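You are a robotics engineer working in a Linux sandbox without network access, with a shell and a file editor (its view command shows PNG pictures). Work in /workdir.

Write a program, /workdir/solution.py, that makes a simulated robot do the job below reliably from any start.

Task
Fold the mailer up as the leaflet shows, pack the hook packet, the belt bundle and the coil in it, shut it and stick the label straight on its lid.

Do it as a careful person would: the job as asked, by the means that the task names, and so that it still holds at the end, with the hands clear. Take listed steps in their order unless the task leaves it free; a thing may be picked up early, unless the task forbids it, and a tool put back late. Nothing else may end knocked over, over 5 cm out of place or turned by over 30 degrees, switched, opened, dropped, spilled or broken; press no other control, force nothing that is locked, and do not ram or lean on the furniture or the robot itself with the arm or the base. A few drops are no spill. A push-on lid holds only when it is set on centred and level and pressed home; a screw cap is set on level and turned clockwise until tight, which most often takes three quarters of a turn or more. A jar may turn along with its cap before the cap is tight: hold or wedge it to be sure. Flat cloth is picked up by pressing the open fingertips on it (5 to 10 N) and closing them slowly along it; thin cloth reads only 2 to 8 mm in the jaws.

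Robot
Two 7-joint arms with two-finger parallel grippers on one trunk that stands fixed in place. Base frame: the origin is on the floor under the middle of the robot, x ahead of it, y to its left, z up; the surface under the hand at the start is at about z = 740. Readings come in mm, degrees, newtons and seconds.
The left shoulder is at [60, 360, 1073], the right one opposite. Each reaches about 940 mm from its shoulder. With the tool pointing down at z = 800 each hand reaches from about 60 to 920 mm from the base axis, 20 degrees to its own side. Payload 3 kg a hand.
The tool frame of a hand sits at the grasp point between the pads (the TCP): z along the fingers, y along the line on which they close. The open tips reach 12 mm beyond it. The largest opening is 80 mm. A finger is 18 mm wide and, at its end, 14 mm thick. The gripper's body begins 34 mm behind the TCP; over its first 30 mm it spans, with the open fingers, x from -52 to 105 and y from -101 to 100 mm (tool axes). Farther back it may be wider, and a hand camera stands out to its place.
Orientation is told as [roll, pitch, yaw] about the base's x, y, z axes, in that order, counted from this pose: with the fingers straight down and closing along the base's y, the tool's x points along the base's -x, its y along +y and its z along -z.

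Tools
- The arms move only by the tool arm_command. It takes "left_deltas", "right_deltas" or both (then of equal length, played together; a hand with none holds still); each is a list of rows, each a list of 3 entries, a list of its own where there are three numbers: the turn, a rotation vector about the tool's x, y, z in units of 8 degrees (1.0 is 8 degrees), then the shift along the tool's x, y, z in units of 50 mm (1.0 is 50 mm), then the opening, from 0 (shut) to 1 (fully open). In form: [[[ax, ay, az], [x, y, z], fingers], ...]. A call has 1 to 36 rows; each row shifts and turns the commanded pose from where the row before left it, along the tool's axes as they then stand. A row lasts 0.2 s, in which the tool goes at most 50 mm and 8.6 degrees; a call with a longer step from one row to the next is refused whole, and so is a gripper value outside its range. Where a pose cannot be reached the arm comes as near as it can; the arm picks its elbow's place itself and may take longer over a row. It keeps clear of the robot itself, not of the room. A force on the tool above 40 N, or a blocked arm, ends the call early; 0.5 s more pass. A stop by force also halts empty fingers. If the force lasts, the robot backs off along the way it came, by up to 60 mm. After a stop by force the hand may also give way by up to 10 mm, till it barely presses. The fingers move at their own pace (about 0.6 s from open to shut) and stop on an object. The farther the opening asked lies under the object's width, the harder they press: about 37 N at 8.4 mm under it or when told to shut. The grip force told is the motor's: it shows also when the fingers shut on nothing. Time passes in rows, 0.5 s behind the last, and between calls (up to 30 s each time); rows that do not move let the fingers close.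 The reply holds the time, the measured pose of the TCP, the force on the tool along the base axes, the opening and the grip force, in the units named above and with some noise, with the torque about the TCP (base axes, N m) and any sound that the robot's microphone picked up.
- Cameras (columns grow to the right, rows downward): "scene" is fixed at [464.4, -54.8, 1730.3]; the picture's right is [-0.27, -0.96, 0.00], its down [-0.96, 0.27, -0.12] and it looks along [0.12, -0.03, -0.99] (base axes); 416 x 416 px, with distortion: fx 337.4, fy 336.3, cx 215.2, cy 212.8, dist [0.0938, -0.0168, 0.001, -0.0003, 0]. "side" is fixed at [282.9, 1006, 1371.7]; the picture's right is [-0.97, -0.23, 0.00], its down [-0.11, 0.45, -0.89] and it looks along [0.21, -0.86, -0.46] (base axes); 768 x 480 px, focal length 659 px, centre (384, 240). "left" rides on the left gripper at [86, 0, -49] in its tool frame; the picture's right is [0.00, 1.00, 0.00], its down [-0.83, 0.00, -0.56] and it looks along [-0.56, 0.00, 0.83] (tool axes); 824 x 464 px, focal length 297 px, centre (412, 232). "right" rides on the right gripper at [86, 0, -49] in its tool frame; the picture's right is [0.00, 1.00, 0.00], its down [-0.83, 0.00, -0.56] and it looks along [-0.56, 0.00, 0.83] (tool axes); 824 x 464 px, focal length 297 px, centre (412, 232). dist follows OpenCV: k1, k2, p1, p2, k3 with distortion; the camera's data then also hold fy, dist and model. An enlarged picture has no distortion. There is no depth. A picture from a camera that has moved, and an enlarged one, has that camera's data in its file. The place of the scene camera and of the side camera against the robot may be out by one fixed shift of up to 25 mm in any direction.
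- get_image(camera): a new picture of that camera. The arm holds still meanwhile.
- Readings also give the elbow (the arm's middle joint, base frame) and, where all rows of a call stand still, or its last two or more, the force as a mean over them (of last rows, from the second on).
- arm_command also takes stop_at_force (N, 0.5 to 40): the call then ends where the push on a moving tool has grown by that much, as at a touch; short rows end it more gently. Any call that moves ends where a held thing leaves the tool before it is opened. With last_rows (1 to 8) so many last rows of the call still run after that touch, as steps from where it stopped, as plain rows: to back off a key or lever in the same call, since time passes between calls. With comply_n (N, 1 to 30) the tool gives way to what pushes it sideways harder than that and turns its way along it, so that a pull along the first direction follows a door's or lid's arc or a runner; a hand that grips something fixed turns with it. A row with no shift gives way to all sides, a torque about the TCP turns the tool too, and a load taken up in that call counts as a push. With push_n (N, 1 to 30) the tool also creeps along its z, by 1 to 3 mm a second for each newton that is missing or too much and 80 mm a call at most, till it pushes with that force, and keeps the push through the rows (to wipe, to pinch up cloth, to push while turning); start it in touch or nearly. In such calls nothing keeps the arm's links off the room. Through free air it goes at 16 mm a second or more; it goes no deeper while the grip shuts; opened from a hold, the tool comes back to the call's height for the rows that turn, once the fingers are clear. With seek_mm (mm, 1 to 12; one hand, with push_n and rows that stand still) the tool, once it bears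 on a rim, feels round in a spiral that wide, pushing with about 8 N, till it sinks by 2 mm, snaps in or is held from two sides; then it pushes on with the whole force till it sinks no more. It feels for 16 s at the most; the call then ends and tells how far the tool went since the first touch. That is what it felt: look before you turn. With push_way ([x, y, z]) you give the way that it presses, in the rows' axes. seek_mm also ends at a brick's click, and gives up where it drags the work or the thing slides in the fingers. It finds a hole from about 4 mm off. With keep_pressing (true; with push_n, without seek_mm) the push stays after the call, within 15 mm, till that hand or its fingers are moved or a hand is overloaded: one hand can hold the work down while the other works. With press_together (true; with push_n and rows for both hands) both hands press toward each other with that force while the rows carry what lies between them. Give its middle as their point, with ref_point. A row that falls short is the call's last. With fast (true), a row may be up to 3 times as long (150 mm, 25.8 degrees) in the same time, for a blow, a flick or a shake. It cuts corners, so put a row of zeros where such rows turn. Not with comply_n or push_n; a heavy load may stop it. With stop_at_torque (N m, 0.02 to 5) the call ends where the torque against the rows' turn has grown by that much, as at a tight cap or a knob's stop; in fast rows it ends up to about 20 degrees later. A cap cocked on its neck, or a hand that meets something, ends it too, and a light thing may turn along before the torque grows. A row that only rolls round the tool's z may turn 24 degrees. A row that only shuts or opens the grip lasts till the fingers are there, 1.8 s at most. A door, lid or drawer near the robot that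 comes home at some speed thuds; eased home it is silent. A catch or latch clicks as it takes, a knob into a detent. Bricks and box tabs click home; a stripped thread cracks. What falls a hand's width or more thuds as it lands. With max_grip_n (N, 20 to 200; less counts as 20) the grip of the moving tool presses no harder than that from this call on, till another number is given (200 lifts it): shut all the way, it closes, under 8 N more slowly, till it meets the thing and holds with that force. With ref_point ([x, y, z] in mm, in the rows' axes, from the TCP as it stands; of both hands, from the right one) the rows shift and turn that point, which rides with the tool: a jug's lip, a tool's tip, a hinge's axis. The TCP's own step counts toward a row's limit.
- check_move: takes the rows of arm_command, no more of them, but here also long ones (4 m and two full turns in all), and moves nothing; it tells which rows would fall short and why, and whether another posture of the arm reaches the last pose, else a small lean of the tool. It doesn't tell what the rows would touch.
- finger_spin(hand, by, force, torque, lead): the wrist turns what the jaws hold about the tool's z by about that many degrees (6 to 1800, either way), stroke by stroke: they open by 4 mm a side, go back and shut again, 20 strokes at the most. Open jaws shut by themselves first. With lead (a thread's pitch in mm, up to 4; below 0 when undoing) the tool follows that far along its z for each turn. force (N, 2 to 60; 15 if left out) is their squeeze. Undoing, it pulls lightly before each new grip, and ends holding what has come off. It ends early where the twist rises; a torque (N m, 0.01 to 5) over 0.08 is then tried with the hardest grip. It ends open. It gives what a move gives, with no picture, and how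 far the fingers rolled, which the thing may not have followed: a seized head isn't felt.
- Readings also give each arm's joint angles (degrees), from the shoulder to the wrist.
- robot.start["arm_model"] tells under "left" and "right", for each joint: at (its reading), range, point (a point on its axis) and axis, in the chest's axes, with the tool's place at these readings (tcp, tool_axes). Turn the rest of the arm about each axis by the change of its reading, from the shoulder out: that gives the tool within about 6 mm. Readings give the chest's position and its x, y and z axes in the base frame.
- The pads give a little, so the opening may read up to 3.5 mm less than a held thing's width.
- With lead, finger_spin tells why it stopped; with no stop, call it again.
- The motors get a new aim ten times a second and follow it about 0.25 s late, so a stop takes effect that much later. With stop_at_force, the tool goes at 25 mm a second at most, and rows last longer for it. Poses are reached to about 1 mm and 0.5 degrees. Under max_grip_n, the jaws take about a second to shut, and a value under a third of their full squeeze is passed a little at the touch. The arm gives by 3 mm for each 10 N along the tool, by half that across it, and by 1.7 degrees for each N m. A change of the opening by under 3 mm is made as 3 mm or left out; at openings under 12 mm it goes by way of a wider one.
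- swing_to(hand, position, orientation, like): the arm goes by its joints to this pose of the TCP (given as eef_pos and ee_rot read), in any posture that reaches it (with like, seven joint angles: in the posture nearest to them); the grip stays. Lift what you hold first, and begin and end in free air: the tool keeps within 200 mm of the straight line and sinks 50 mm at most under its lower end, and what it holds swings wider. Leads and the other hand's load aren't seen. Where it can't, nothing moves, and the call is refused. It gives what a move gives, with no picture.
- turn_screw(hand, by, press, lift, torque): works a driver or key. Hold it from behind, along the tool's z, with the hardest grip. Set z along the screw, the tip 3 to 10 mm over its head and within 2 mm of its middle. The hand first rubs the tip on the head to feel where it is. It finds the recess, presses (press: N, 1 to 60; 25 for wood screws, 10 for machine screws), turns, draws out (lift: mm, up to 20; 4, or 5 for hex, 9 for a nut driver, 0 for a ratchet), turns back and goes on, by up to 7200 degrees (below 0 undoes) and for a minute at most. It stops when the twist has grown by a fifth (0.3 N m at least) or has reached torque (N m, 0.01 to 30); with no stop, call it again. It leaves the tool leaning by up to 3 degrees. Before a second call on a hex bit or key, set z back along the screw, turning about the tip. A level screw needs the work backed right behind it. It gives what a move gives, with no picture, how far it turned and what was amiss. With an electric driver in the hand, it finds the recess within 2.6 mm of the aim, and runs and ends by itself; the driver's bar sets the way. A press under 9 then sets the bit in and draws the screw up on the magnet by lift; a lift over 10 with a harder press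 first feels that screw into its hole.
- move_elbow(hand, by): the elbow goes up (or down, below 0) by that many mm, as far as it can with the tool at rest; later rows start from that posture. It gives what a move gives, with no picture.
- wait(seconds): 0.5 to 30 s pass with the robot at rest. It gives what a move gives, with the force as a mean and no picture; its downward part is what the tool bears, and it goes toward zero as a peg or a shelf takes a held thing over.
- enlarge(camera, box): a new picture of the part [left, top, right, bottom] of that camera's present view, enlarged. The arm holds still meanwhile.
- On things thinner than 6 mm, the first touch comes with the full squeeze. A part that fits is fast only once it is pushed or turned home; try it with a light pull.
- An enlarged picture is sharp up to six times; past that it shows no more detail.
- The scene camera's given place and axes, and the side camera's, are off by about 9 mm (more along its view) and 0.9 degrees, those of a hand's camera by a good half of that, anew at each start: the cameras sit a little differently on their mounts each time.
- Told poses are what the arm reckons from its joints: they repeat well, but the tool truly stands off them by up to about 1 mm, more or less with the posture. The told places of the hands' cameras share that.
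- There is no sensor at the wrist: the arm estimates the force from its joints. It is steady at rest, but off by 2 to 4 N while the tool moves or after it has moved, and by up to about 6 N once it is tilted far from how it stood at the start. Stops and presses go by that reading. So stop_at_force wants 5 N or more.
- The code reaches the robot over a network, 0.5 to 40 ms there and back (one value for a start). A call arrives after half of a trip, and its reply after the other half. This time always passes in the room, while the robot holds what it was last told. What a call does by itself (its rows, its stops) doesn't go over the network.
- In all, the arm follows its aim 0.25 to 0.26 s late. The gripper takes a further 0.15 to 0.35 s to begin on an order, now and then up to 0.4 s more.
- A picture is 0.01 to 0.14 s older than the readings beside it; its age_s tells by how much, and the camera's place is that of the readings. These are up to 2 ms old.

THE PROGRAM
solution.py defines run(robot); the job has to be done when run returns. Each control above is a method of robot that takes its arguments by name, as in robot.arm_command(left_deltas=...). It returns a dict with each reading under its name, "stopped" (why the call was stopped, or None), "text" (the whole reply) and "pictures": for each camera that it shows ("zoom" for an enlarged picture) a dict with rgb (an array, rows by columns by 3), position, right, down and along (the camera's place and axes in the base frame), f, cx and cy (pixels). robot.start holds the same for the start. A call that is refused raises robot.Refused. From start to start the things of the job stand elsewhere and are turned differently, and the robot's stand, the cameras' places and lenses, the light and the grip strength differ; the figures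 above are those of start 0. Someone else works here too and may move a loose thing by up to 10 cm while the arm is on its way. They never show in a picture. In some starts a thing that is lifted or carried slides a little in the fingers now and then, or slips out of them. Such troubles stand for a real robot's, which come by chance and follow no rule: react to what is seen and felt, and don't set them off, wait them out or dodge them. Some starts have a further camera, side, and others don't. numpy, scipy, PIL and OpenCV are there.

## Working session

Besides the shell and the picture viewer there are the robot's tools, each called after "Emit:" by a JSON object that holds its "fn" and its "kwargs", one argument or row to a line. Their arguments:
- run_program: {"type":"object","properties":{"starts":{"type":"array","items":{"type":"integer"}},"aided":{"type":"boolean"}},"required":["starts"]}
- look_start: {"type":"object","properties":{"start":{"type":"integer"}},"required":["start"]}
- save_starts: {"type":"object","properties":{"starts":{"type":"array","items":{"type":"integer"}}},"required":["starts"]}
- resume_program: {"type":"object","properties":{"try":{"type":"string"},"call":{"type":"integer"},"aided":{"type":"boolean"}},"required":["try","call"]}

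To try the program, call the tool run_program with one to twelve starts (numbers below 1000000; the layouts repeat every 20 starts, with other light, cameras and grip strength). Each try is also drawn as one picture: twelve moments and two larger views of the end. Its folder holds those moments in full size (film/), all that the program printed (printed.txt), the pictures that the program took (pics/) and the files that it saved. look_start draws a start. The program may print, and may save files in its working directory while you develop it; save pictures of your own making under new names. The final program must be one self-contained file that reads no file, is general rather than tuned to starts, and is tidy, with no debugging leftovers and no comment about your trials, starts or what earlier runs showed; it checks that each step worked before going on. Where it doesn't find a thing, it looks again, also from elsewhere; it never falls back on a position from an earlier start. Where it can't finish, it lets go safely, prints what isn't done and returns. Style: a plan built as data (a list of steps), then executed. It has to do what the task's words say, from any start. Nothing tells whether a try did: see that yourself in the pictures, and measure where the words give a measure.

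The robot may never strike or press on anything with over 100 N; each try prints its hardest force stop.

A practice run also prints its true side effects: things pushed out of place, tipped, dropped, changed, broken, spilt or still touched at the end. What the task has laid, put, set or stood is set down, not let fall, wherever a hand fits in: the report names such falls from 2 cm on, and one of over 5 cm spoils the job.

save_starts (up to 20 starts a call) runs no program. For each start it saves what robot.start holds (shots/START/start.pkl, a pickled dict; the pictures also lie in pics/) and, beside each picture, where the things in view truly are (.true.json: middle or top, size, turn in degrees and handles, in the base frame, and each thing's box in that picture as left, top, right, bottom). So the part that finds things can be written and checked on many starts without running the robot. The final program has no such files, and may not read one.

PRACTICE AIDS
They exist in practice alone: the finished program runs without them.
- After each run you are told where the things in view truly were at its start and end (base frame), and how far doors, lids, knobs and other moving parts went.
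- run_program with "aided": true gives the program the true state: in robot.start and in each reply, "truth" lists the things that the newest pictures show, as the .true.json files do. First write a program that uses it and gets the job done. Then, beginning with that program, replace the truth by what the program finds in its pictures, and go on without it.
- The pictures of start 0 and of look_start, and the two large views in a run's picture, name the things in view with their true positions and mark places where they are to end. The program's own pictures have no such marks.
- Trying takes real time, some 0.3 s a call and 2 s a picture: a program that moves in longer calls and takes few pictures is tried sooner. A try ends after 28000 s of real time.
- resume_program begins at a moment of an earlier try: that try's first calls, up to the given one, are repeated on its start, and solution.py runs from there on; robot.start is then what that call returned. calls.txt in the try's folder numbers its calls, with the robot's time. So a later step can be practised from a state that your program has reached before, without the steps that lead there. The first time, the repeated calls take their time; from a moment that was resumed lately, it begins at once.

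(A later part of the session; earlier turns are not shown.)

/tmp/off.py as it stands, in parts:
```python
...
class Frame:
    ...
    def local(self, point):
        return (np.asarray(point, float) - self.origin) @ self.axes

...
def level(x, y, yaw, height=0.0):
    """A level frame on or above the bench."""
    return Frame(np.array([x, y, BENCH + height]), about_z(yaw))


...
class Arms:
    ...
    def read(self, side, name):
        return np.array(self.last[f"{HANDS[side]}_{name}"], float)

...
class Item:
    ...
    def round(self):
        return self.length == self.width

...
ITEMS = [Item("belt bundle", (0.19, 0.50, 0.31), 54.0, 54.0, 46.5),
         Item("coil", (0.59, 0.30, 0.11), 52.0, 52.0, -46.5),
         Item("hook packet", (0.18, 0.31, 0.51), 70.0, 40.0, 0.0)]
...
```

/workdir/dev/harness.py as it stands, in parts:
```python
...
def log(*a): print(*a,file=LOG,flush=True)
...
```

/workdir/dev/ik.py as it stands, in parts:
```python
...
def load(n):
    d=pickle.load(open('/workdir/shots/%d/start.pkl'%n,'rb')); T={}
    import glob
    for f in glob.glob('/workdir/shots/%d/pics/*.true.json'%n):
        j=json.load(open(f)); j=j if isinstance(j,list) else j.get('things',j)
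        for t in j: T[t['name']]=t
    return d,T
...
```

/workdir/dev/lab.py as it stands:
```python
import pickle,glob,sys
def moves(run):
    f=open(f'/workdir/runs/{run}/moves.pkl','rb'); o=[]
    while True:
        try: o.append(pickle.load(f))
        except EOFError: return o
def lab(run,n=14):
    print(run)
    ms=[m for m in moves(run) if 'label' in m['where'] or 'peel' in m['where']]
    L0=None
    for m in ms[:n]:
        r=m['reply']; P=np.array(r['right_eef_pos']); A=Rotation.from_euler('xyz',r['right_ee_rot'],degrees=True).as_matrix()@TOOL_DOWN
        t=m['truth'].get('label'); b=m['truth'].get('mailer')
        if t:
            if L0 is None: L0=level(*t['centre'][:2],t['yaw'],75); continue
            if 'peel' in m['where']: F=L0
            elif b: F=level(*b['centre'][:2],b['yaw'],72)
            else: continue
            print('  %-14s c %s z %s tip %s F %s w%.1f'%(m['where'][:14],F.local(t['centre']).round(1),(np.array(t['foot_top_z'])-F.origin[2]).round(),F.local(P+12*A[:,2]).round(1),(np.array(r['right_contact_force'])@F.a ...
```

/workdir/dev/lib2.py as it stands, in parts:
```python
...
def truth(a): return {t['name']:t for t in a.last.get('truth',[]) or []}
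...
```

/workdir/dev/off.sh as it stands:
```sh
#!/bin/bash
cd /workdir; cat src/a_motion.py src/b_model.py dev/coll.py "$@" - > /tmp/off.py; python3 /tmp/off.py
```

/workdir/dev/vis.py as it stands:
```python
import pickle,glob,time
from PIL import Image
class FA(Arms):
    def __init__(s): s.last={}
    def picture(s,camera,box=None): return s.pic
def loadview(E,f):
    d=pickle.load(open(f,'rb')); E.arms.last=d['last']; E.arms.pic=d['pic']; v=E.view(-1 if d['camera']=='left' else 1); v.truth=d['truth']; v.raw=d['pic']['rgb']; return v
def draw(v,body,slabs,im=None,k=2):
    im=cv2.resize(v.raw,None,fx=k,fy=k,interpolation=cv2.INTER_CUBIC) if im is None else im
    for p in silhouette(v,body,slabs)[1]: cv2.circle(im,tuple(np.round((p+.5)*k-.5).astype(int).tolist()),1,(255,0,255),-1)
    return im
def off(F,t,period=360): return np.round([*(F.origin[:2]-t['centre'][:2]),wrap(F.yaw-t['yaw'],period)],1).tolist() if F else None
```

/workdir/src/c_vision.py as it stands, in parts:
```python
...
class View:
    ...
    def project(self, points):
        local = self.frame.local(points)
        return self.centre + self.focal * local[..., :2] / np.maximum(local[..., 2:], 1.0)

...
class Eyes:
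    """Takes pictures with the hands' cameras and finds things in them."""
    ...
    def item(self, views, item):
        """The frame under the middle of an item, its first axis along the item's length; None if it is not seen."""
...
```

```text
truly, at the start (base frame, mm): mailer middle [545.0, -76.0, 741.0], turned -48.0 degrees; hook packet middle [800.0, 319.0, 748.0], turned -174.0 degrees; mailer inside top [548.0, -74.0, 743.0], turned -48.0 degrees; belt bundle middle [548.0, 352.0, 748.0], turned 126.0 degrees; coil middle [490.0, 163.0, 748.0], turned -12.0 degrees; label middle [498.0, -383.0, 815.0], turned -110.0 degrees; mailer right front ear middle [562.0, -227.0, 741.0], turned to -0.0 degrees (shut 90.0, open 0.0); mailer front wall middle [479.0, -135.0, 741.0], turned to 0.0 degrees (shut 90.0, open 0.0); mailer right outer wall middle [637.0, -179.0, 741.0], turned to -0.0 degrees (shut 90.0, open 0.0); mailer right wall top middle [662.0, -207.0, 741.0], turned to 0.0 degrees (shut 90.0, open 0.0); mailer right inner wall middle [687.0, -235.0, 741.0], turned to 0.0 degrees (shut 90.0, open 0.0); label feeder middle [534.0, -396.0, 777.0], turned -110.0 degrees; mailer left lid wing middle [597.0, 128.0, 741.0], turned to 0.0 degrees (shut 90.0, open 0.0); mailer right back ear middle [692.0, -110.0, 741.0], turned to 0.0 degrees (shut 90.0, open 0.0); mailer back wall middle [611.0, -17.0, 741.0], turned to -0.0 degrees (shut 90.0, open 0.0); mailer left back ear middle [527.0, 74.0, 741.0], turned to 0.0 degrees (shut 90.0, open 0.0)
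truly, at the end (base frame, mm): mailer middle [400.0, -12.0, 741.0], turned -93.0 degrees; hook packet middle [412.0, -16.0, 751.0], turned 177.0 degrees; mailer inside top [404.0, -12.0, 743.0], turned -93.0 degrees; belt bundle middle [404.0, -70.0, 751.0], turned 167.0 degrees; coil middle [405.0, 49.0, 751.0], turned -39.0 degrees; label middle [399.0, -32.0, 821.0], turned -93.0 degrees; mailer lid middle [402.0, -12.0, 819.0], turned to 80.5 degrees (shut 90.0, open 0.0); mailer tuck flap middle [349.0, -9.0, 796.0], turned to 97.7 degrees (shut 90.0, open 0.0); mailer right wall top middle [394.0, -112.0, 811.0], turned to 82.3 degrees (shut 90.0, open 0.0); mailer left wall top middle [405.0, 88.0, 811.0], turned to 87.3 degrees (shut 90.0, open 0.0); mailer right lid wing middle [393.0, -102.0, 794.0], turned to 93.9 degrees (shut 90.0, open 0.0); mailer left lid wing middle [403.0, 77.0, 794.0], turned to 97.3 degrees (shut 90.0, open 0.0); mailer back wall middle [453.0, -15.0, 776.0], turned to 90.2 degrees (shut 90.0, open 0.0); mailer front wall middle [345.0, -9.0, 776.0], turned to 89.5 degrees (shut 90.0, open 0.0); mailer right inner wall middle [394.0, -108.0, 777.0], turned to 97.1 degrees (shut 90.0, open 0.0); mailer left inner wall middle [405.0, 84.0, 777.0], turned to 92.1 degrees (shut 90.0, open 0.0)
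truly, parts that move: mailer right front ear turns from 90 (shut) to 0 (open) degrees: -0 at the start, -0 to 163.2 on the way, 89.5 at the end; mailer front wall turns from 90 (shut) to 0 (open) degrees: 0 at the start, 0 to 126.4 on the way, 89.5 at the end; mailer right outer wall turns from 90 (shut) to 0 (open) degrees: -0 at the start, -7.5 to 90.3 on the way, 89.6 at the end; mailer right wall top turns from 90 (shut) to 0 (open) degrees: 0 at the start, -0.6 to 99.1 on the way, 82.3 at the end; mailer right inner wall turns from 90 (shut) to 0 (open) degrees: 0 at the start, 0 to 110.4 on the way, 97.1 at the end; mailer left lid wing turns from 90 (shut) to 0 (open) degrees: 0 at the start, -2 to 163.6 on the way, 97.3 at the end; mailer right back ear turns from 90 (shut) to 0 (open) degrees: 0 at the start, -65.7 to 148 on the way, 89.5 at the end; mailer back wall turns from 90 (shut) to 0 (open) degrees: -0 at the start, -0.7 to 92.6 on the way, 90.2 at the end
Trouble at 'pack the coil': stopped in row 7 (left hand): the held thing left the tool; the commanded pose is now the measured one
Trouble at 'stick the label on': there is no label on the feeder
Trouble at 'stick the label on': there is no label on the feeder
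Trouble at 'stick the label on': there is no label on the feeder
GAVE UP at stick the label on : the check does not hold

start 78: the program ran to its end; ended at 963 s after 390 calls; force stops 0; side effects: none; picture: runs/086_start78/film.png
truly, at the start (base frame, mm): mailer middle [564.0, -75.0, 741.0], turned -127.0 degrees; hook packet middle [760.0, 328.0, 748.0], turned 79.0 degrees; mailer inside top [567.0, -77.0, 743.0], turned -127.0 degrees; belt bundle middle [558.0, 346.0, 748.0], turned -149.0 degrees; coil middle [645.0, 243.0, 748.0], turned -107.0 degrees; label middle [538.0, -451.0, 815.0], turned -99.0 degrees; mailer left front ear middle [568.0, 77.0, 741.0], turned to -0.0 degrees (shut 90.0, open 0.0); mailer left inner wall middle [691.0, 97.0, 741.0], turned to 0.0 degrees (shut 90.0, open 0.0); mailer left wall top middle [669.0, 67.0, 741.0], turned to 0.0 degrees (shut 90.0, open 0.0); mailer left outer wall middle [646.0, 36.0, 741.0], turned to -0.0 degrees (shut 90.0, open 0.0); mailer right back ear middle [560.0, -226.0, 741.0], turned to 0.0 degrees (shut 90.0, open 0.0); mailer right outer wall middle [482.0, -186.0, 741.0], turned to -0.0 degrees (shut 90.0, open 0.0); mailer right wall top middle [459.0, -216.0, 741.0], turned to 0.0 degrees (shut 90.0, open 0.0); mailer right lid wing middle [635.0, -273.0, 741.0], turned to 0.0 degrees (shut 90.0, open 0.0); mailer front wall middle [493.0, -22.0, 741.0], turned to 0.0 degrees (shut 90.0, open 0.0); mailer right inner wall middle [437.0, -246.0, 741.0], turned to 0.0 degrees (shut 90.0, open 0.0)
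truly, at the end (base frame, mm): mailer middle [460.0, -13.0, 741.0], turned -92.0 degrees; hook packet middle [464.0, -17.0, 751.0], turned 179.0 degrees; mailer inside top [464.0, -13.0, 743.0], turned -92.0 degrees; belt bundle middle [460.0, -69.0, 751.0], turned -105.0 degrees; coil middle [464.0, 42.0, 751.0], turned -60.0 degrees; label middle [459.0, -32.0, 810.0], turned -91.0 degrees; mailer lid middle [460.0, -13.0, 808.0], turned to 91.5 degrees (shut 90.0, open 0.0); mailer right wall top middle [457.0, -113.0, 811.0], turned to 81.2 degrees (shut 90.0, open 0.0); mailer left wall top middle [464.0, 87.0, 811.0], turned to 84.2 degrees (shut 90.0, open 0.0); mailer right lid wing middle [459.0, -103.0, 783.0], turned to 93.7 degrees (shut 90.0, open 0.0); mailer back wall middle [513.0, -15.0, 776.0], turned to 91.0 degrees (shut 90.0, open 0.0); mailer front wall middle [406.0, -11.0, 776.0], turned to 89.3 degrees (shut 90.0, open 0.0); mailer tuck flap middle [409.0, -11.0, 775.0], turned to 88.1 degrees (shut 90.0, open 0.0); mailer right inner wall middle [457.0, -109.0, 778.0], turned to 98.1 degrees (shut 90.0, open 0.0); mailer right outer wall middle [457.0, -116.0, 776.0], turned to 89.7 degrees (shut 90.0, open 0.0); mailer right front ear middle [426.0, -112.0, 775.0], turned to 89.5 degrees (shut 90.0, open 0.0)
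truly, parts that move: mailer left front ear turns from 90 (shut) to 0 (open) degrees: -0 at the start, -0.3 to 160.3 on the way, 89.5 at the end; mailer left inner wall turns from 90 (shut) to 0 (open) degrees: 0 at the start, 0 to 108.5 on the way, 95.2 at the end; mailer left wall top turns from 90 (shut) to 0 (open) degrees: 0 at the start, 0 to 99.2 on the way, 84.2 at the end; mailer left outer wall turns from 90 (shut) to 0 (open) degrees: -0 at the start, -0.4 to 90.4 on the way, 89.6 at the end; mailer right back ear turns from 90 (shut) to 0 (open) degrees: 0 at the start, -66.1 to 147.9 on the way, 89.5 at the end; mailer right outer wall turns from 90 (shut) to 0 (open) degrees: -0 at the start, -3.5 to 90.4 on the way, 89.7 at the end; mailer right wall top turns from 90 (shut) to 0 (open) degrees: 0 at the start, -0.6 to 99.3 on the way, 81.2 at the end; mailer right lid wing turns from 90 (shut) to 0 (open) degrees: 0 at the start, 0 to 159.4 on the way, 93.7 at the end
ok to step 16

start 79: the program ran to its end; ended at 702 s after 295 calls; force stops 0; side effects: none; picture: runs/086_start79/film.png
truly, at the start (base frame, mm): mailer middle [523.0, -183.0, 741.0], turned -68.0 degrees; hook packet middle [551.0, 221.0, 748.0], turned -56.0 degrees; mailer inside top [527.0, -182.0, 743.0], turned -68.0 degrees; belt bundle middle [562.0, 104.0, 748.0], turned -146.0 degrees; coil middle [437.0, 148.0, 748.0], turned -70.0 degrees; label middle [535.0, -510.0, 815.0], turned -81.0 degrees; mailer right outer wall middle [575.0, -311.0, 741.0], turned to -0.0 degrees (shut 90.0, open 0.0); mailer right wall top middle [589.0, -346.0, 741.0], turned to 0.0 degrees (shut 90.0, open 0.0); mailer right back ear middle [650.0, -265.0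, 741.0], turned to 0.0 degrees (shut 90.0, open 0.0); mailer right inner wall middle [603.0, -381.0, 741.0], turned to 0.0 degrees (shut 90.0, open 0.0); mailer right front ear middle [489.0, -331.0, 741.0], turned to -0.0 degrees (shut 90.0, open 0.0); mailer back wall middle [606.0, -150.0, 741.0], turned to -0.0 degrees (shut 90.0, open 0.0); mailer right lid wing middle [730.0, -227.0, 741.0], turned to 0.0 degrees (shut 90.0, open 0.0); label feeder middle [573.0, -504.0, 777.0], turned -81.0 degrees; mailer left lid wing middle [642.0, -9.0, 741.0], turned to 0.0 degrees (shut 90.0, open 0.0); mailer front wall middle [441.0, -216.0, 741.0], turned to 0.0 degrees (shut 90.0, open 0.0)
truly, at the end (base frame, mm): mailer middle [482.0, -1.0, 741.0], turned -90.0 degrees; hook packet middle [477.0, 174.0, 748.0], turned 0.0 degrees; mailer inside top [486.0, -1.0, 743.0], turned -90.0 degrees; belt bundle middle [481.0, -53.0, 751.0], turned -102.0 degrees; coil middle [481.0, 52.0, 751.0], turned -25.0 degrees; label middle [535.0, -510.0, 815.0], turned -81.0 degrees; mailer left lid wing middle [563.0, 116.0, 856.0], turned to 3.9 degrees (shut 90.0, open 0.0); mailer right lid wing middle [563.0, -119.0, 856.0], turned to 1.2 degrees (shut 90.0, open 0.0); mailer tuck flap middle [606.0, -1.0, 927.0], turned to 0.8 degrees (shut 90.0, open 0.0); mailer left wall top middle [483.0, 99.0, 811.0], turned to 88.3 degrees (shut 90.0, open 0.0); mailer right wall top middle [482.0, -101.0, 811.0], turned to 84.6 degrees (shut 90.0, open 0.0); mailer lid middle [564.0, -1.0, 856.0], turned to -30.0 degrees (shut 90.0, open 0.0); mailer left outer wall middle [483.0, 103.0, 776.0], turned to 89.6 degrees (shut 90.0, open 0.0); mailer left back ear middle [513.0,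 99.0, 775.0], turned to 89.5 degrees (shut 90.0, open 0.0); mailer right outer wall middle [482.0, -104.0, 776.0], turned to 89.6 degrees (shut 90.0, open 0.0); mailer right back ear middle [513.0, -101.0, 775.0], turned to 89.5 degrees (shut 90.0, open 0.0)
truly, parts that move: mailer right outer wall turns from 90 (shut) to 0 (open) degrees: -0 at the start, -3.9 to 90.4 on the way, 89.6 at the end; mailer right wall top turns from 90 (shut) to 0 (open) degrees: 0 at the start, -0.6 to 99.3 on the way, 84.6 at the end; mailer right back ear turns from 90 (shut) to 0 (open) degrees: 0 at the start, -67.8 to 148.8 on the way, 89.5 at the end; mailer right inner wall turns from 90 (shut) to 0 (open) degrees: 0 at the start, 0 to 109 on the way, 94.8 at the end; mailer right front ear turns from 90 (shut) to 0 (open) degrees: -0 at the start, -0.9 to 161.9 on the way, 89.5 at the end; mailer back wall turns from 90 (shut) to 0 (open) degrees: -0 at the start, -1 to 92.6 on the way, 89.3 at the end; mailer right lid wing turns from 90 (shut) to 0 (open) degrees: 0 at the start, 0 to 9.1 on the way, 1.2 at the end; mailer left lid wing turns from 90 (shut) to 0 (open) degrees: 0 at the start, -1.5 to 24 on the way, 3.9 at the end
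Trouble at 'pack the hook packet': stopped in row 3 (left hand): the held thing left the tool; the commanded pose is now the measured one
Trouble at 'pack the hook packet': the hook packet is not in the fingers
Trouble at 'pack the hook packet': the hook packet is not in the fingers
Trouble at 'pack the hook packet': the hook packet is not in the fingers
GAVE UP at pack the hook packet : the check does not hold
```

```bash
cd /workdir; dev/L 086_start79 11 60 200 | sed -E 's/J\[[^]]*\] ?//g' | cut -c1-170 | grep -v "^   J\|views:"; sed -n '/^def over_item/,$p' src/d_job.py; grep -n "^ITEMS" -B14 -A6 src/b_model.py
```

```text
== 11 pack the hook packet
243 607.1  L[-1,-1,2] w80.0 >482,-1,741 y-90 t0 
244 609.9 pick:1147/pack L[0,-1,2] w80.0 >482,-1,741 y-90 t0 
246 611.8 pick:1151/pack L[-1,-2,3] w62.0 >482,-1,741 y-90 t0 
247 616.4 pick:1152/pack L[0,0,-1] w39.1 >482,-1,741 y-90 t0 
248 619.1 pack:1173 L[1,2,0] w39.1 >482,-1,741 y-90 t0 
249 620.4 pack:1175 L[0,0,0] w39.1 >482,-1,741 y-90 t0 
250 621.6 hover:923/pack L[-2,0,0] w1.6 m120 >482,-1,741 y-90 t0  heard: thud stopped in row 3 (left hand): the held thing left the tool
!! Trouble at 'pack the hook packet': stopped in row 3 (left hand): the held thing left the tool
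251 623.5 let_go:947 L[-2,-1,1] w31.9 >482,-1,741 y-90 t0 
252 625.7 let_go:949 L[0,-1,0] w31.9 >482,-1,741 y-90 t0 
253 627.6 look_inside:1189 L[-1,1,2] w80.0 >482,-1,741 y-90 t0 
LOOK True [0.84] 1.0s at [482.2, -2.0, -89.9] off [0.2, -1.0, 0.1] tilt 0 |  | true fr=90 ba=89 li=-30 Lw=4 Lfe=90 Lbe=90 Lo=90 Lt=82 Li=98 Rfe=90 Rbe=90 Ro=90 Rt=85 Ri=9
258 633.9  L[-2,-1,1] w80.0 >482,-1,741 y-90 t0 
259 638.3 pick:1147/pack L[-1,0,2] w80.0 >482,-1,741 y-90 t0 
261 641.0 pick:1147/pack L[-1,-1,3] w80.0 >482,-1,741 y-90 t0 
263 642.9 pick:1151/pack L[-1,1,2] w62.0 >482,-1,741 y-90 t0 
264 647.1 pick:1152/pack L[-2,0,0] w0.0 >482,-1,741 y-90 t0 Lt=88 Li=91
!! Trouble at 'pack the hook packet': the hook packet is not in the fingers
265 648.9 let_go:947 L[-1,0,1] w30.1 >482,-1,741 y-90 t0 
266 651.2 let_go:949 L[-1,0,1] w30.1 >482,-1,741 y-90 t0 
267 653.2 look_inside:1189 L[-2,0,2] w79.7 >482,-1,741 y-90 t0 
LOOK True [0.83] 0.9s at [482.0, -2.0, -89.9] off [0.0, -1.0, 0.1] tilt 0 |  | true fr=90 ba=89 li=-30 Lw=4 Lfe=90 Lbe=90 Lo=90 Lt=88 Li=91 Rfe=90 Rbe=90 Ro=90 Rt=85 Ri=9
272 659.4  L[-1,-3,1] w79.7 >482,-1,741 y-90 t0 
273 663.8 pick:1147/pack L[-1,-1,3] w79.7 >482,-1,741 y-90 t0 
275 665.1 pick:1151/pack L[-1,0,2] w61.7 >482,-1,741 y-90 t0 
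276 669.3 pick:1152/pack L[-1,-2,-1] w0.0 >482,-1,741 y-90 t0 
!! Trouble at 'pack the hook packet': the hook packet is not in the fingers
277 671.0 let_go:947 L[-1,-2,0] w30.1 >482,-1,741 y-90 t0 
278 673.4 let_go:949 L[-2,0,-1] w30.1 >482,-1,741 y-90 t0 
279 675.4 look_inside:1189 L[0,1,2] w80.0 >482,-1,741 y-90 t0 
LOOK True [0.84] 0.8s at [482.0, -1.8, -89.9] off [0.0, -0.8, 0.1] tilt 0 |  | true fr=90 ba=89 li=-30 Lw=4 Lfe=90 Lbe=90 Lo=90 Lt=88 Li=91 Rfe=90 Rbe=90 Ro=90 Rt=85 Ri=9
284 681.4  L[-2,-3,2] w80.0 >482,-1,741 y-90 t0 
285 685.8 pick:1147/pack L[0,0,2] w80.0 >482,-1,741 y-90 t0 
287 687.7 pick:1151/pack L[0,0,2] w62.0 >482,-1,741 y-90 t0 
288 691.9 pick:1152/pack L[-1,-1,0] w0.0 >482,-1,741 y-90 t0 
!! Trouble at 'pack the hook packet': the hook packet is not in the fingers
289 693.6 let_go:947 L[-1,-1,0] w30.1 >482,-1,741 y-90 t0 
290 696.0 let_go:949 L[-1,-1,0] w30.1 >482,-1,741 y-90 t0 
291 698.0 look_inside:1189 L[-1,1,3] w80.0 >482,-1,741 y-90 t0 
LOOK True [0.85] 1.0s at [482.1, -1.4, -89.9] off [0.1, -0.4, 0.1] tilt 0 |  | true fr=90 ba=89 li=-30 Lw=4 Lfe=90 Lbe=90 Lo=90 Lt=88 Li=91 Rfe=90 Rbe=90 Ro=90 Rt=85 Ri=9
!! GAVE UP at pack the hook packet : the check does not hold
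def over_item(job, item, z, gap=None, rows=1):
    """The upright left hand over an item, turned so that the fingers have room and the hand keeps off the mailer."""
    frame, others = job.items[item], np.array([job.items[other].origin for other in ITEMS if other != item])
    standing = BLANK.rim_points(job.mailer.slabs())
    standing = standing[standing[:, 2] > BENCH + 35]

    def cost(camera):
        hand = level(*frame.origin[:2], camera)
        fingers = distance_to(((-9, 9), (-item.width / 2 - 25, item.width / 2 + 25)), hand, others).min() - 35
        body = min(distance_to(zone, hand, standing).min(initial=100)
                   for zone in (((-50, 31), (-101, 101)), ((0, 105), (-16, 16))))
        return max(0, 10 - fingers) + max(0, 20 - body) + 0.02 * abs(camera - 135)

    cameras = range(0, 250, 15) if item.round else [frame.yaw + turns * 180 for turns in (-1, 0, 1, 2)]
    camera = min((camera for camera in cameras if -10 <= camera <= 260), key=cost)
    return level(*frame.origin[:2], 0).way((0, 0, z), tool(camera), gap, rows=rows)


def search_item(job, item):
    """Looks for an item around the place where it last was."""
    around, views = level(*job.items[item].origin[:2], 0), []
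    for camera in (90, 180, 10):
        views += job.views({LEFT: lookout(around, (0, 0, 0), camera, 22, 380)})
        frame = job.eyes.item(views, item)
        if frame:
            return frame
    raise Failed(f"the {item.name} is not to be found")


def pick(job, item):
    """Lifts an item a little with the left hand; gives the frame in which it lay."""
    arms, over = job.arms, partial(over_item, job, item)
    for _ in range(5):
        arms.travel({LEFT: [over(120, OPEN), over(55)]})
        before, seen = job.items[item], job.eyes.item([job.eyes.view(LEFT)], item)
        job.items[item] = seen or search_item(job, item)
        if seen and norm(seen.origin - before.origin) < 8:
            arms.travel({LEFT: [over(30, item.width + 22)]})
            arms.work({LEFT: [over(item.grip, rows=7), Way(gap=0, rows=5), over(item.grip + CARRY, rows=3)]})
            check_item(job, item)
            return seen
    raise Failed(f"the {item.name} does not stay where it is seen")


def check_item(job, item):
    if abs(job.arms.width(LEFT) - item.width) > 6:
        raise Failed(f"the {item.name} is not in the fingers")


def pack(job, item):
    """Sets an item down in the mailer; a round one is then nudged toward its side wall."""
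    arms, frame, side = job.arms, job.mailer.frame, np.sign(item.place)
    axes, z = about_y(-15 * side) @ tool(-90), 17 if side else 28

    def way(u, height, gap=None, rows=1):
        return frame.way((u, 2, height), axes, gap, rows=rows)

    pick(job, item)
    job.items[item] = level(*frame.point((-240, -5, 0))[:2], frame.yaw + 90)
    arms.travel({LEFT: [frame.way((-240, -5, item.grip + CARRY), tool(-90))]})
    check_item(job, item)
    arms.travel({LEFT: [frame.way((-200, -5, 105), tool(-90))]})
    frame = job.hover(LEFT, lambda frame: frame.way((0.6 * item.place, 2, 105), axes))
    check_item(job, item)
    arms.travel({LEFT: [way(0.8 * item.place, 70)]})
    arms.work({LEFT: [way(item.place, z, rows=8), Way(gap=item.width + 6, rows=4)]})
    if side:
        arms.work({LEFT: [way(item.place + 3 * side, z + 1, item.width - 8, 4),
                          way(item.place - 2 * side, z + 4, item.width + 4, 3)]})
    arms.travel({LEFT: [way(0.8 * item.place, 70), way(0.6 * item.place, 110)]})


def look_inside(job):
    """Sees from above what lies in the mailer."""
    frame = job.mailer.frame
    job.arms.travel({LEFT: [frame.way((0, 5, 150), tool(-90), OPEN)]})
    job.packed = job.eyes.contents(job.eyes.view(LEFT), frame)
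    job.items.update(dict.fromkeys(job.packed, frame))
    job.look()
148-        return self.length == self.width
149-
150-    @property
151-    def grip(self):
152-        """The height of the fingertips over the item's foot."""
153-        return 4.0 if self.round else 7.0
154-
155-    @property
156-    def body(self):
157-        outline = circle(self.width / 2) if self.round else rectangle(self.length / 2, self.width / 2)
158-        return Body([outline], ITEM_HEIGHT, 3.0)
159-
160-
161-ITEM_HEIGHT = 16.0
162:ITEMS = [Item("belt bundle", (0.19, 0.50, 0.31), 54.0, 54.0, 46.5),
163-         Item("coil", (0.59, 0.30, 0.11), 52.0, 52.0, -46.5),
164-         Item("hook packet", (0.18, 0.31, 0.51), 70.0, 40.0, 0.0)]
165-CARD_COLOUR = (0.41, 0.333, 0.257)
166-BLANK = Body([outline for *_, outline in PANELS.values()], CARD, 6.0, dark_edges=True)
167-LABEL = Body([rectangle(30, 45)], 0.0, 3.0)
168-LABEL_HEIGHT = 75.0  # of the label on its feeder
```

```bash
cd /workdir; dev/L 086_start76 15 48 260 | sed -E 's/J\[[^]]*\] ?//g' | grep -v "^   J"
```

```text
== 15 shut the lid
310 774.5  L[-2,-1,2] w79.5 >465,-11,741 y-89 t0 
311 775.3  R[2,2,1] w79.8 >465,-11,741 y-89 t0 
312 779.8 take:324/hold_side L[-3,-1,1] w39.7 >465,-11,741 y-89 t0 
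313 782.8 take:325/hold_side L[-3,-1,1] w9.4 >465,-11,741 y-89 t0 Lt=87
314 783.7 hold_side:1470/catch_flap L[-2,-2,0] w9.4 >466,-11,742 y-90 t0 
315 785.0 bear_down:319/hold_side L[-3,-3,16] w9.4 m6 >466,-11,742 y-90 t0 
316 787.8 catch_flap:1540/tuck_flap L[-4,-3,15] w9.4 m6 R[0,-1,0] w54.7 >466,-11,741 y-90 t0 
317 794.4 catch_flap:1541/tuck_flap L[-4,-3,15] w9.4 m6 R[0,0,5] w33.9 m2 >466,-11,741 y-90 t0 li=2 fl=124
318 796.5 leave:334/catch_flap L[-3,-2,0] w40.3 m6 >466,-11,741 y-90 t0 
319 797.8 leave:335/catch_flap L[-2,-1,0] w40.3 >465,-11,741 y-90 t0 
320 799.9 tuck_flap:1554/shut_lid L[0,-1,2] w40.3 >465,-11,741 y-90 t0 fl=126
321 803.0 tuck_flap:1555/shut_lid L[-2,0,1] w80.0 >465,-11,741 y-90 t0 
322 808.2 tuck_flap:1557/shut_lid R[1,2,3] w33.9 >465,-11,741 y-90 t0 li=62
323 812.3 tuck_flap:1558/shut_lid R[1,0,4] w78.2 >455,-13,741 y-91 t0 li=66 fl=106
FLAPCHECK 102 share 0.89
325 816.6 shut_lid:1575 R[-5,-6,37] w77.4 m12 >455,-13,741 y-92 t0 li=81 fl=98
326 827.1 wait:338/shut_lid R[-2,-4,33] w77.8 >455,-13,741 y-92 t0 
327 828.5 shut_lid:1577 R[1,-1,-2] w78.1 >454,-14,741 y-92 t0 
328 830.8 views:896/look L[-2,1,-1] w80.0 R[0,1,-2] w78.1 >454,-14,741 y-92 t0 Lw=99
LOOK True [0.94] 2.0s at [452.4, -13.4, -91.6] off [-1.6, 0.6, 0.4] tilt 0 | li 80/81 fl 81/97 | true fr=89 ba=90 li=81 fl=97 Lw=99 Lfe=90 Lbe=90 Lo=90 Lt=87 Li=92 Rw=94 Rfe=90 Rbe=90 Ro=90 Rt=82 Ri=98
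== 16 stick the label on
331 833.8  R[0,1,-2] w78.1 >454,-14,741 y-92 t0 
332 835.7 stick_label:1668 L[-2,-2,1] w80.0 >454,-14,741 y-92 t0 
333 837.9 views:896/seen_from R[-1,0,0] w78.1 >454,-14,741 y-92 t0 
335 845.5 peel_label:1622/stick_label R[1,0,0] w46.1 >454,-14,741 y-92 t0 
336 850.9 peel_label:1623/stick_label R[0,0,0] w46.1 >454,-14,741 y-92 t0 
337 854.2 peel_label:1625/stick_label R[1,0,0] w16.0 >454,-14,741 y-92 t0 
338 861.3 peel_label:1626/stick_label R[1,0,0] w0.5 >454,-14,741 y-92 t0 
339 864.6 peel_label:1627/stick_label R[1,1,-1] w0.5 >454,-14,741 y-92 t0 
341 872.1 stick_label:1670 R[0,0,-1] w0.5 >454,-14,741 y-92 t0 
342 874.4 hover:923/stick_label R[0,1,0] w0.5 >454,-14,741 y-92 t0 
LOOK True [0.85] 0.6s at [453.0, -15.6, -91.8] off [-1.0, -1.6, 0.2] tilt 0 |  | true fr=89 ba=90 li=81 fl=97 Lw=99 Lfe=90 Lbe=90 Lo=90 Lt=87 Li=92 Rw=94 Rfe=90 Rbe=90 Ro=90 Rt=82 Ri=98
344 882.3 lay_label:1648/stick_label R[-3,2,13] w0.5 m6 >455,-13,741 y-92 t0 Rt=82
345 884.9 lay_label:1651/stick_label R[-1,1,2] w24.6 >456,-14,741 y-92 t0 
346 886.6 lay_label:1652/stick_label R[-4,-6,30] w25.3 m11 >456,-14,741 y-92 t0 
347 891.1 lay_label:1653/stick_label R[6,-2,16] w63.0 m8 >422,-13,742 y-92 t0 
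348 892.3 lay_label:1654/stick_label R[-1,1,-1] w63.8 >419,-13,741 y-92 t0 
349 897.4 dab_label:1661/stick_label R[0,0,-2] w20.3 >419,-13,741 y-92 t0 
350 899.9 dab_label:1661/stick_label R[1,0,-1] w20.3 >418,-13,741 y-92 t0 
351 902.4 dab_label:1661/stick_label R[0,0,1] w20.3 >419,-13,741 y-92 t0 Lw=97
352 905.0 dab_label:1661/stick_label R[2,0,1] w20.3 >418,-13,741 y-92 t0 
353 907.5 dab_label:1661/stick_label R[2,0,3] w20.3 >411,-12,741 y-93 t0 
354 909.8 dab_label:1661/stick_label R[0,0,5] w20.2 >400,-12,741 y-93 t0  stopped in row 9 (right hand): the force on the tool passed its limit at 41 N (the readings are from after the stop); the commanded pose is now the me
355 911.3 dab_label:1661/stick_label L[-2,0,3] w80.0 R[-1,1,8] w20.0 >400,-12,741 y-93 t0 
356 912.8 dab_label:1662/stick_label R[0,-1,1] w80.0 >400,-12,741 y-93 t0 
```

```bash
cd /workdir; cat > /tmp/a.py <<'E'
import re,ast
def setup(run):
    E=Eyes(FA()); txt=open(f'/workdir/runs/{run}/log.txt').read()
    m=re.search(r'^edge (\S+) .*mount (\{.*\})',txt,re.M); E.mount={k:np.array(v) for k,v in ast.literal_eval(m[2]).items()}
    fs=sorted(glob.glob(f'/workdir/runs/{run}/v/*.pkl')); loadview(E,fs[0]);loadview(E,fs[1]); return E,fs
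def vw(E,run,n): return loadview(E,f'/workdir/runs/{run}/v/{n:04d}.pkl')
def crop(v,p,r=110,k=3):
    x,y=np.round(v.project(np.array([p],float))[0]).astype(int); im=np.pad(v.raw,((300,300),(300,300),(0,0)))[y+300-r:y+300+r,x+300-r:x+300+r]
    return cv2.resize(im,None,fx=k,fy=k,interpolation=cv2.INTER_CUBIC)
E
cp /tmp/a.py dev/vis2.py
dev/off.sh src/c_vision.py dev/vis.py dev/vis2.py <<'E'
run='086_start76'; E,fs=setup(run)
ims=[crop(vw(E,run,n),(455,-13,790),100,2.6) for n in (324,329,330)]
run='086_start79'; E,fs=setup(run)
im2=[]
for n in (260,262,274):
    v=vw(E,run,n); t=v.truth['hook packet']; F=E.item([v],ITEMS[2]); print(n,t,off(F,t,180),np.round(E.arms.last['left_eef_pos']),E.arms.last['left_ee_rot'])
    im2.append(crop(v,t['centre'],130,2))
Image.fromarray(np.vstack([np.hstack(ims),np.hstack(im2)])).save('/workdir/dev/t.png')
E
```

```text
260 {'name': 'hook packet', 'centre': [477.0, 174.0, 748.0], 'size': [70.0, 40.0, 16.0], 'yaw': 0.0, 'tilt': 0, 'foot_top_z': [740.0, 756.0], 'at': 638.3} [2.2, -1.0, -0.1] [477. 238. 807.] [-0.1, 0.0, -0.2]
262 {'name': 'hook packet', 'centre': [477.0, 174.0, 748.0], 'size': [70.0, 40.0, 16.0], 'yaw': 0.0, 'tilt': 0, 'foot_top_z': [740.0, 756.0], 'at': 641.0} [2.3, -0.2, -0.0] [479. 173. 807.] [-0.1, 0.0, -0.2]
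274 {'name': 'hook packet', 'centre': [477.0, 174.0, 748.0], 'size': [70.0, 40.0, 16.0], 'yaw': 0.0, 'tilt': 0, 'foot_top_z': [740.0, 756.0], 'at': 663.8} [2.0, -0.3, -0.1] [480. 174. 806.] [0.0, 0.1, 0.0]
```

View /workdir/dev/t.png

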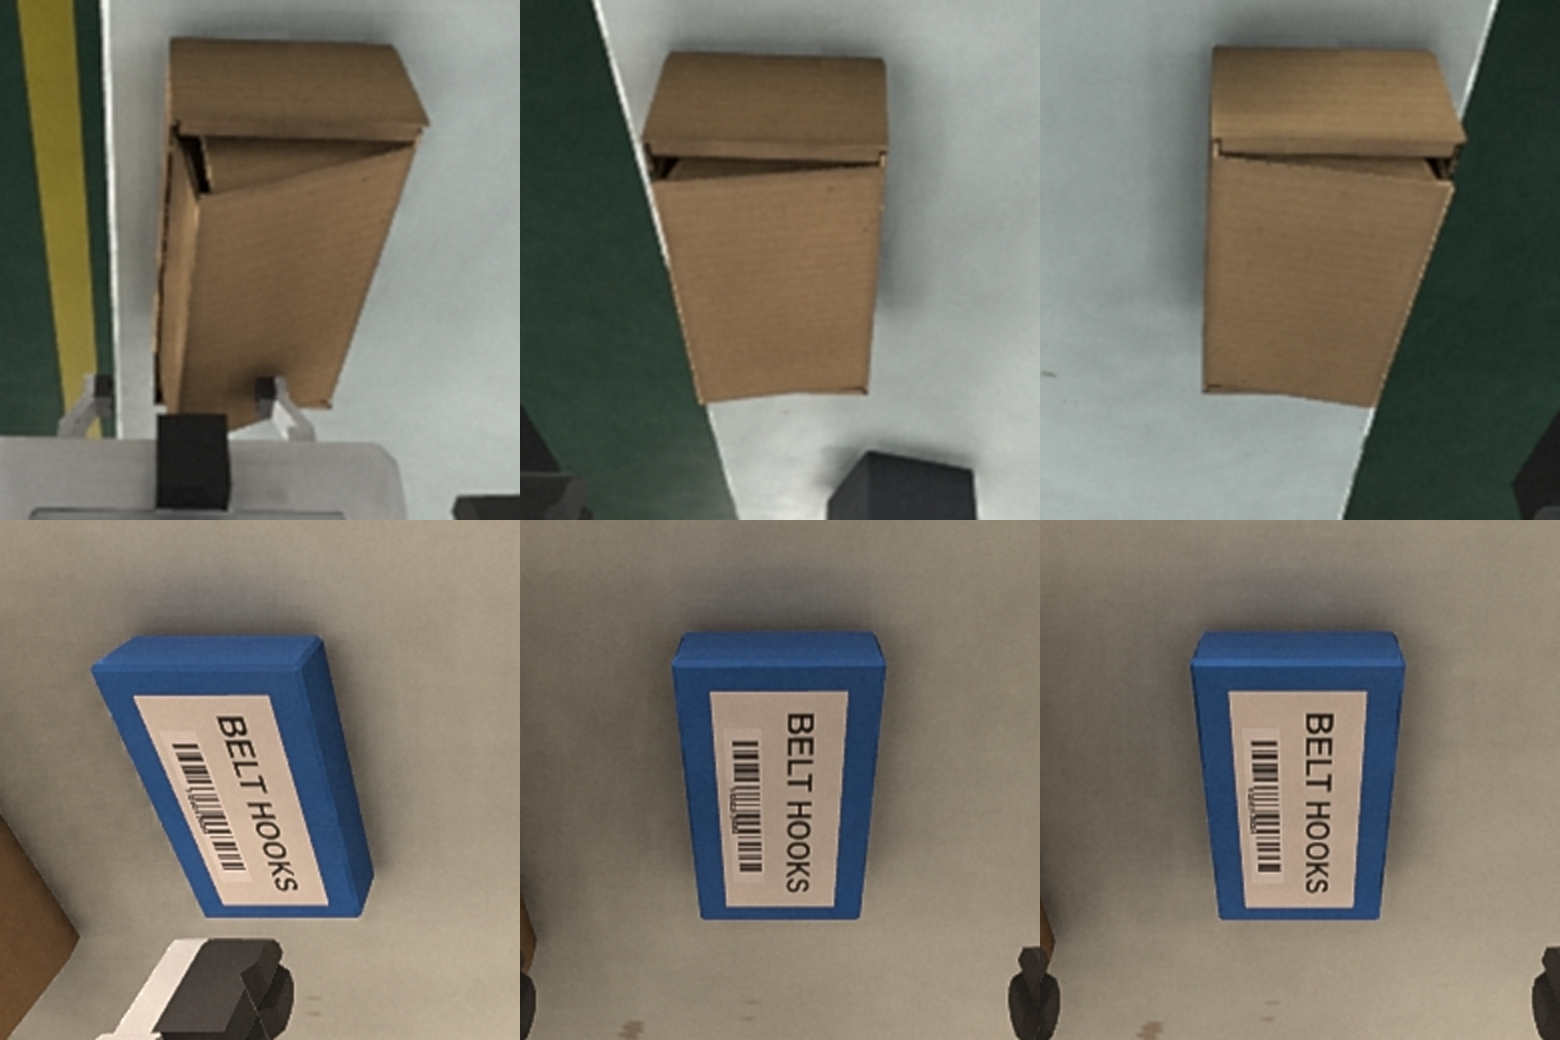

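```bash
cd /workdir; dev/off.sh dev/lab.py <<'E'
import os
for d in sorted(glob.glob('/workdir/runs/08[46]_start*')):
    if not os.path.exists(d+'/s11.pkl'): continue
    o=[]
    for s in (11,15):
        if not os.path.exists(d+f'/s{s}.pkl'): continue
        import pickle
        T=pickle.load(open(d+f'/s{s}.pkl','rb'))['truth']; b=T['mailer']; F=level(*b['centre'][:2],b['yaw'])
        o.append(' '.join('(%3.0f,%3.0f,z%d)'%(*F.local(T[i.name]['centre'])[:2],T[i.name]['foot_top_z'][1]-740) for i in ITEMS))
    T=pickle.load(open(d+f'/s14.pkl','rb'))['truth']
    print(os.path.basename(d)[4:],' | '.join(o),'wings',[round(T['mailer %s lid wing'%s]['now']) for s in('left','right')])
E
for r in 086_start76 086_start71 086_start74; do grep -h -B3 -A1 "Trouble at 'pack" runs/$r/log.txt | sed -E 's/J\[[^]]*\] ?//g' | cut -c1-140; done; grep -l "Trouble at 'pack" runs/0[78]*/log.txt | tr '\n' ' '
```

```text
start23 ( 52,  1,z20) (-51,  1,z19) (  0,  0,z19) | ( 57,  3,z20) (-53,  1,z19) (  2,  2,z19) wings [94, 94]
start25 ( 56, -0,z20) (-52,  1,z19) (  2, -0,z19) | ( 60,  0,z20) (-55,  0,z19) (  3,  2,z19) wings [91, 94]
start29 ( 54, -0,z20) (-51,  0,z19) (  2, -1,z19) | ( 59,  2,z20) (-54,  0,z19) (  5,  1,z19) wings [94, 94]
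start35 ( 54, -0,z20) (-52,  0,z19) (  2, -1,z19) | ( 57,  2,z20) (-54,  0,z19) (  3,  0,z19) wings [94, 95]
start39 ( 53,  1,z20) (-53,  1,z19) (  1,  1,z19) | ( 58,  3,z20) (-54,  3,z19) (  4,  4,z19) wings [94, 94]
start40 ( 54,  1,z20) (-51,  0,z19) (  2, -0,z19) | ( 59,  3,z20) (-52,  1,z19) (  5,  2,z19) wings [94, 94]
start47 ( 52,  1,z20) (-52,  1,z19) (  1,  1,z19) | ( 55,  2,z20) (-56,  1,z19) (  1,  2,z19) wings [96, 94]
start48 ( 52, -0,z20) (-53,  0,z19) (  0,  1,z19) | ( 58,  2,z20) (-56, -1,z19) (  3,  3,z19) wings [94, 93]
start50 ( 53,  2,z20) (-52,  1,z19) (  0,  0,z19) | ( 57,  4,z20) (-55,  1,z19) (  2,  2,z19) wings [92, 94]
start53 ( 53,  2,z20) (-52,  1,z19) (  2, -0,z19) | ( 56,  3,z20) (-55,  0,z19) (  3,  1,z19) wings [92, 92]
start57 ( 54, -0,z20) (-52,  0,z19) (  1, -1,z19) | ( 57,  2,z20) (-55, -1,z19) (  2,  0,z19) wings [94, 94]
start60 ( 52,  2,z20) (-51,  1,z19) (  2,  1,z19) | ( 57,  4,z20) (-53, -1,z19) (  4,  3,z19) wings [96, 94]
start61 ( 54, -0,z20) (-53,  1,z19) ( -0, -1,z19) | ( 58,  1,z20) (-55,  2,z19) (  3,  2,z19) wings [94, 94]
start62 ( 56, -0,z20) (-51,  1,z19) (  2, -1,z19) | ( 58,  0,z20) (-52,  2,z19) (  6,  1,z19) wings [95, 95]
start64 ( 53,  1,z20) (-52,  2,z19) (  1,  2,z19) | ( 56,  2,z20) (-55,  1,z19) (  2,  3,z19) wings [95, 94]
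start66 ( 53,  2,z20) (-53,  2,z19) (  1,  1,z19) | ( 57,  5,z20) (-54,  4,z19) (  3,  3,z19) wings [92, 94]
start67 ( 49,  1,z20) (-53,  1,z19) ( -1,  1,z19) | ( 54,  2,z20) (-54,  1,z19) (  3,  2,z19) wings [95, 91]
start71 ( 52, -0,z20) (-51,  1,z19) (  1, -1,z19) | ( 56,  1,z20) (-53,  0,z19) (  2,  0,z19) wings [96, 94]
start72 ( 52,  3,z20) (-53,  1,z19) (  0,  0,z19) | ( 56,  4,z20) (-56,  0,z19) (  1,  2,z19) wings [93, 93]
start74 ( 52,  1,z20) (-51, -3,z19) (  3, -1,z19) | ( 57, -0,z20) (-53, -4,z19) (  4, -3,z19) wings [96, 90]
start76 ( 51, -0,z20) (-63, -1,z19) (  2,  1,z19) | ( 56,  1,z20) (-63,  1,z19) (  4,  3,z19) wings [95, 94]
start78 ( 52,  1,z20) (-53,  1,z19) (  1,  2,z19) | ( 55,  2,z20) (-55,  2,z19) (  3,  4,z19) wings [94, 94]
232 589.6 pack:1173 L[-1,0,0] w48.6 >504,127,741 y-90 t0 
233 590.9 pack:1175 L[0,0,-3] w48.6 >504,127,741 y-90 t0 
234 592.6 hover:923/pack L[0,0,1] w20.0 m6 >504,127,741 y-90 t0  stopped in row 7 (left hand): the held thing left the tool; the commanded p
!! Trouble at 'pack the coil': stopped in row 7 (left hand): the held thing left the tool; the commanded pose is now the measured one
235 594.5 let_go:947 L[0,0,1] w50.2 >504,127,741 y-90 t0 
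212 543.2 pick:1151/pack L[2,0,1] w75.6 >490,192,741 y-90 t0 
213 547.5 pick:1152/pack L[0,0,2] w51.2 >490,192,741 y-90 t0 
214 549.3 pack:1173 L[-1,0,1] w0.8 m25 >490,192,741 y-90 t0  stopped in row 6 (left hand): the held thing left the tool; the commanded pose 
!! Trouble at 'pack the belt bundle': stopped in row 6 (left hand): the held thing left the tool; the commanded pose is now the measured one
215 551.0 let_go:947 L[-2,0,1] w31.1 >490,192,741 y-90 t0 
261 649.8 pick:1151/pack L[3,-2,1] w62.1 >483,71,741 y-91 t0 
262 654.1 pick:1152/pack L[1,1,-4] w39.1 >483,71,741 y-91 t0 
263 658.7 pack:1173 L[4,-2,1] w0.0 m3 >483,71,741 y-91 t0  stopped in row 21 (left hand): the held thing left the tool; the commanded pose i
!! Trouble at 'pack the hook packet': stopped in row 21 (left hand): the held thing left the tool; the commanded pose is now the measured on
264 660.6 let_go:947 L[4,-1,0] w29.9 >483,71,741 y-91 t0 
runs/076_start8/log.txt runs/083_start30/log.txt runs/086_start71/log.txt runs/086_start74/log.txt runs/086_start76/log.txt runs/086_start79/log.txt 
```

```bash
cd /workdir; grep -h "look_inside" runs/086_start76/log.txt runs/086_start60/log.txt | cut -c1-30; sed -n '/^def hold_side/,/^def fold_wing/p' src/e_steps.py; sed -n '/    def views/,/    def crowding/p' src/d_job.py; sed -n '/    def shows_item/,/    def from_above/p' src/c_vision.py; dev/off.sh src/c_vision.py dev/vis.py dev/vis2.py <<'E'
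ims=[]
for run in ('086_start76','086_start60'):
    E,fs=setup(run); txt=open(f'/workdir/runs/{run}/log.txt').read()
    ns=[int(n)+1 for n in re.findall(r'^ *(\d+) .*look_inside',txt,re.M)]
    row=[]
    for n in ns[-2:]:
        v=vw(E,run,n); row.append(crop(v,v.truth['mailer']['centre'],190,2)[140:620])
    ims.append(np.hstack(row))
Image.fromarray(np.vstack(ims)).save('/workdir/dev/t.png')
E
```

```text
222 572.9 look_inside:1189 L[0
237 598.2 look_inside:1189 L[-
254 627.9 look_inside:1189 L[-
222 562.0 look_inside:1189 L[0
240 592.7 look_inside:1189 L[0
257 622.2 look_inside:1189 L[0
def hold_side(job):
    """The left hand takes the left wall, squares the mailer at the work place and presses it down."""
    def way(frame, gap, rows=1):
        return frame.way((-99.7, -27, 54), tool(-90, 32, -90), gap, rows=rows)

    job.arms.take(LEFT, way(job.mailer.frame, 40))
    job.arms.work({LEFT: [way(job.place, 0, 2)]})
    job.mailer.frame = job.place
    job.doubts["lid"] = 10.0
    job.arms.bear_down(LEFT, 6.5)


def fold_wing(job, side):
    def views(self, ways):
        self.arms.visit(ways)
        return [self.eyes.view(side) for side in ways]

    def look(self):
        """Draws both hands back to the mailer's sides and finds it anew."""
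        middle, views = level(*self.mailer.frame.point((0, MIDDLE, 0))[:2], -90), []
        for swing in (0, 35, -35):
            views += self.views({side: lookout(middle, (0, 0, 45), 90 - side * (90 + swing), 48, 430)
                                 for side in HANDS})
            if self.find_mailer(views):
                return
        raise Failed("the mailer is not to be found")

    def find_mailer(self, views):
        mailer, share = self.eyes.mailer(views, self.mailer, self.doubts)
        if share < 0.6:
            flat = self.mailer.angle("back") < 20 and self.eyes.blank(views)
            guess = Mailer(flat.frame, self.mailer.folds) if flat else self.mailer
            mailer, share = self.eyes.mailer(views, guess, self.doubts, 6.0 if flat else 50.0)
        if share >= 0.6:
            self.mailer, self.doubts = mailer, {}
        return share >= 0.6

    def hover(self, side, way):
        """Sends a hand to way(mailer's frame), and anew while the other hand sees that the mailer has been moved."""
        for _ in range(5):
            before = self.mailer
            self.arms.travel({side: [way(before.frame)]})
            self.find_mailer([self.eyes.view(-side)])
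            if norm(self.mailer.frame.origin - before.frame.origin) < 6:
                self.mailer = before
                return before.frame
        raise Failed("the mailer does not stay where it is seen")

    def crowding(self, frame, zones, margin=30.0):
    def shows_item(self, item):
        return self.shows(item.colour) & ~self.shows(CARD_COLOUR)

    def shows_bench(self):
        return (norm(self.chroma) < 0.04) & (self.level > 0.55)

    def tint(self, colour):
        """How much of this colour each pixel holds; what is grey holds none."""
        hue = np.array(colour) - 1 / 3
        return (self.rgb @ (hue / (hue @ hue) / 2)).astype(np.float32)

    def sample(self, image, pixels):
        """The picture's values at these pixels; not a number outside it and where the robot is in the way."""
        image = np.where(self.clear, image, np.nan).astype(np.float32)
        return cv2.remap(image, pixels.astype(np.float32), None, cv2.INTER_LINEAR, borderValue=np.nan)

    def from_above(self, image, z):
```

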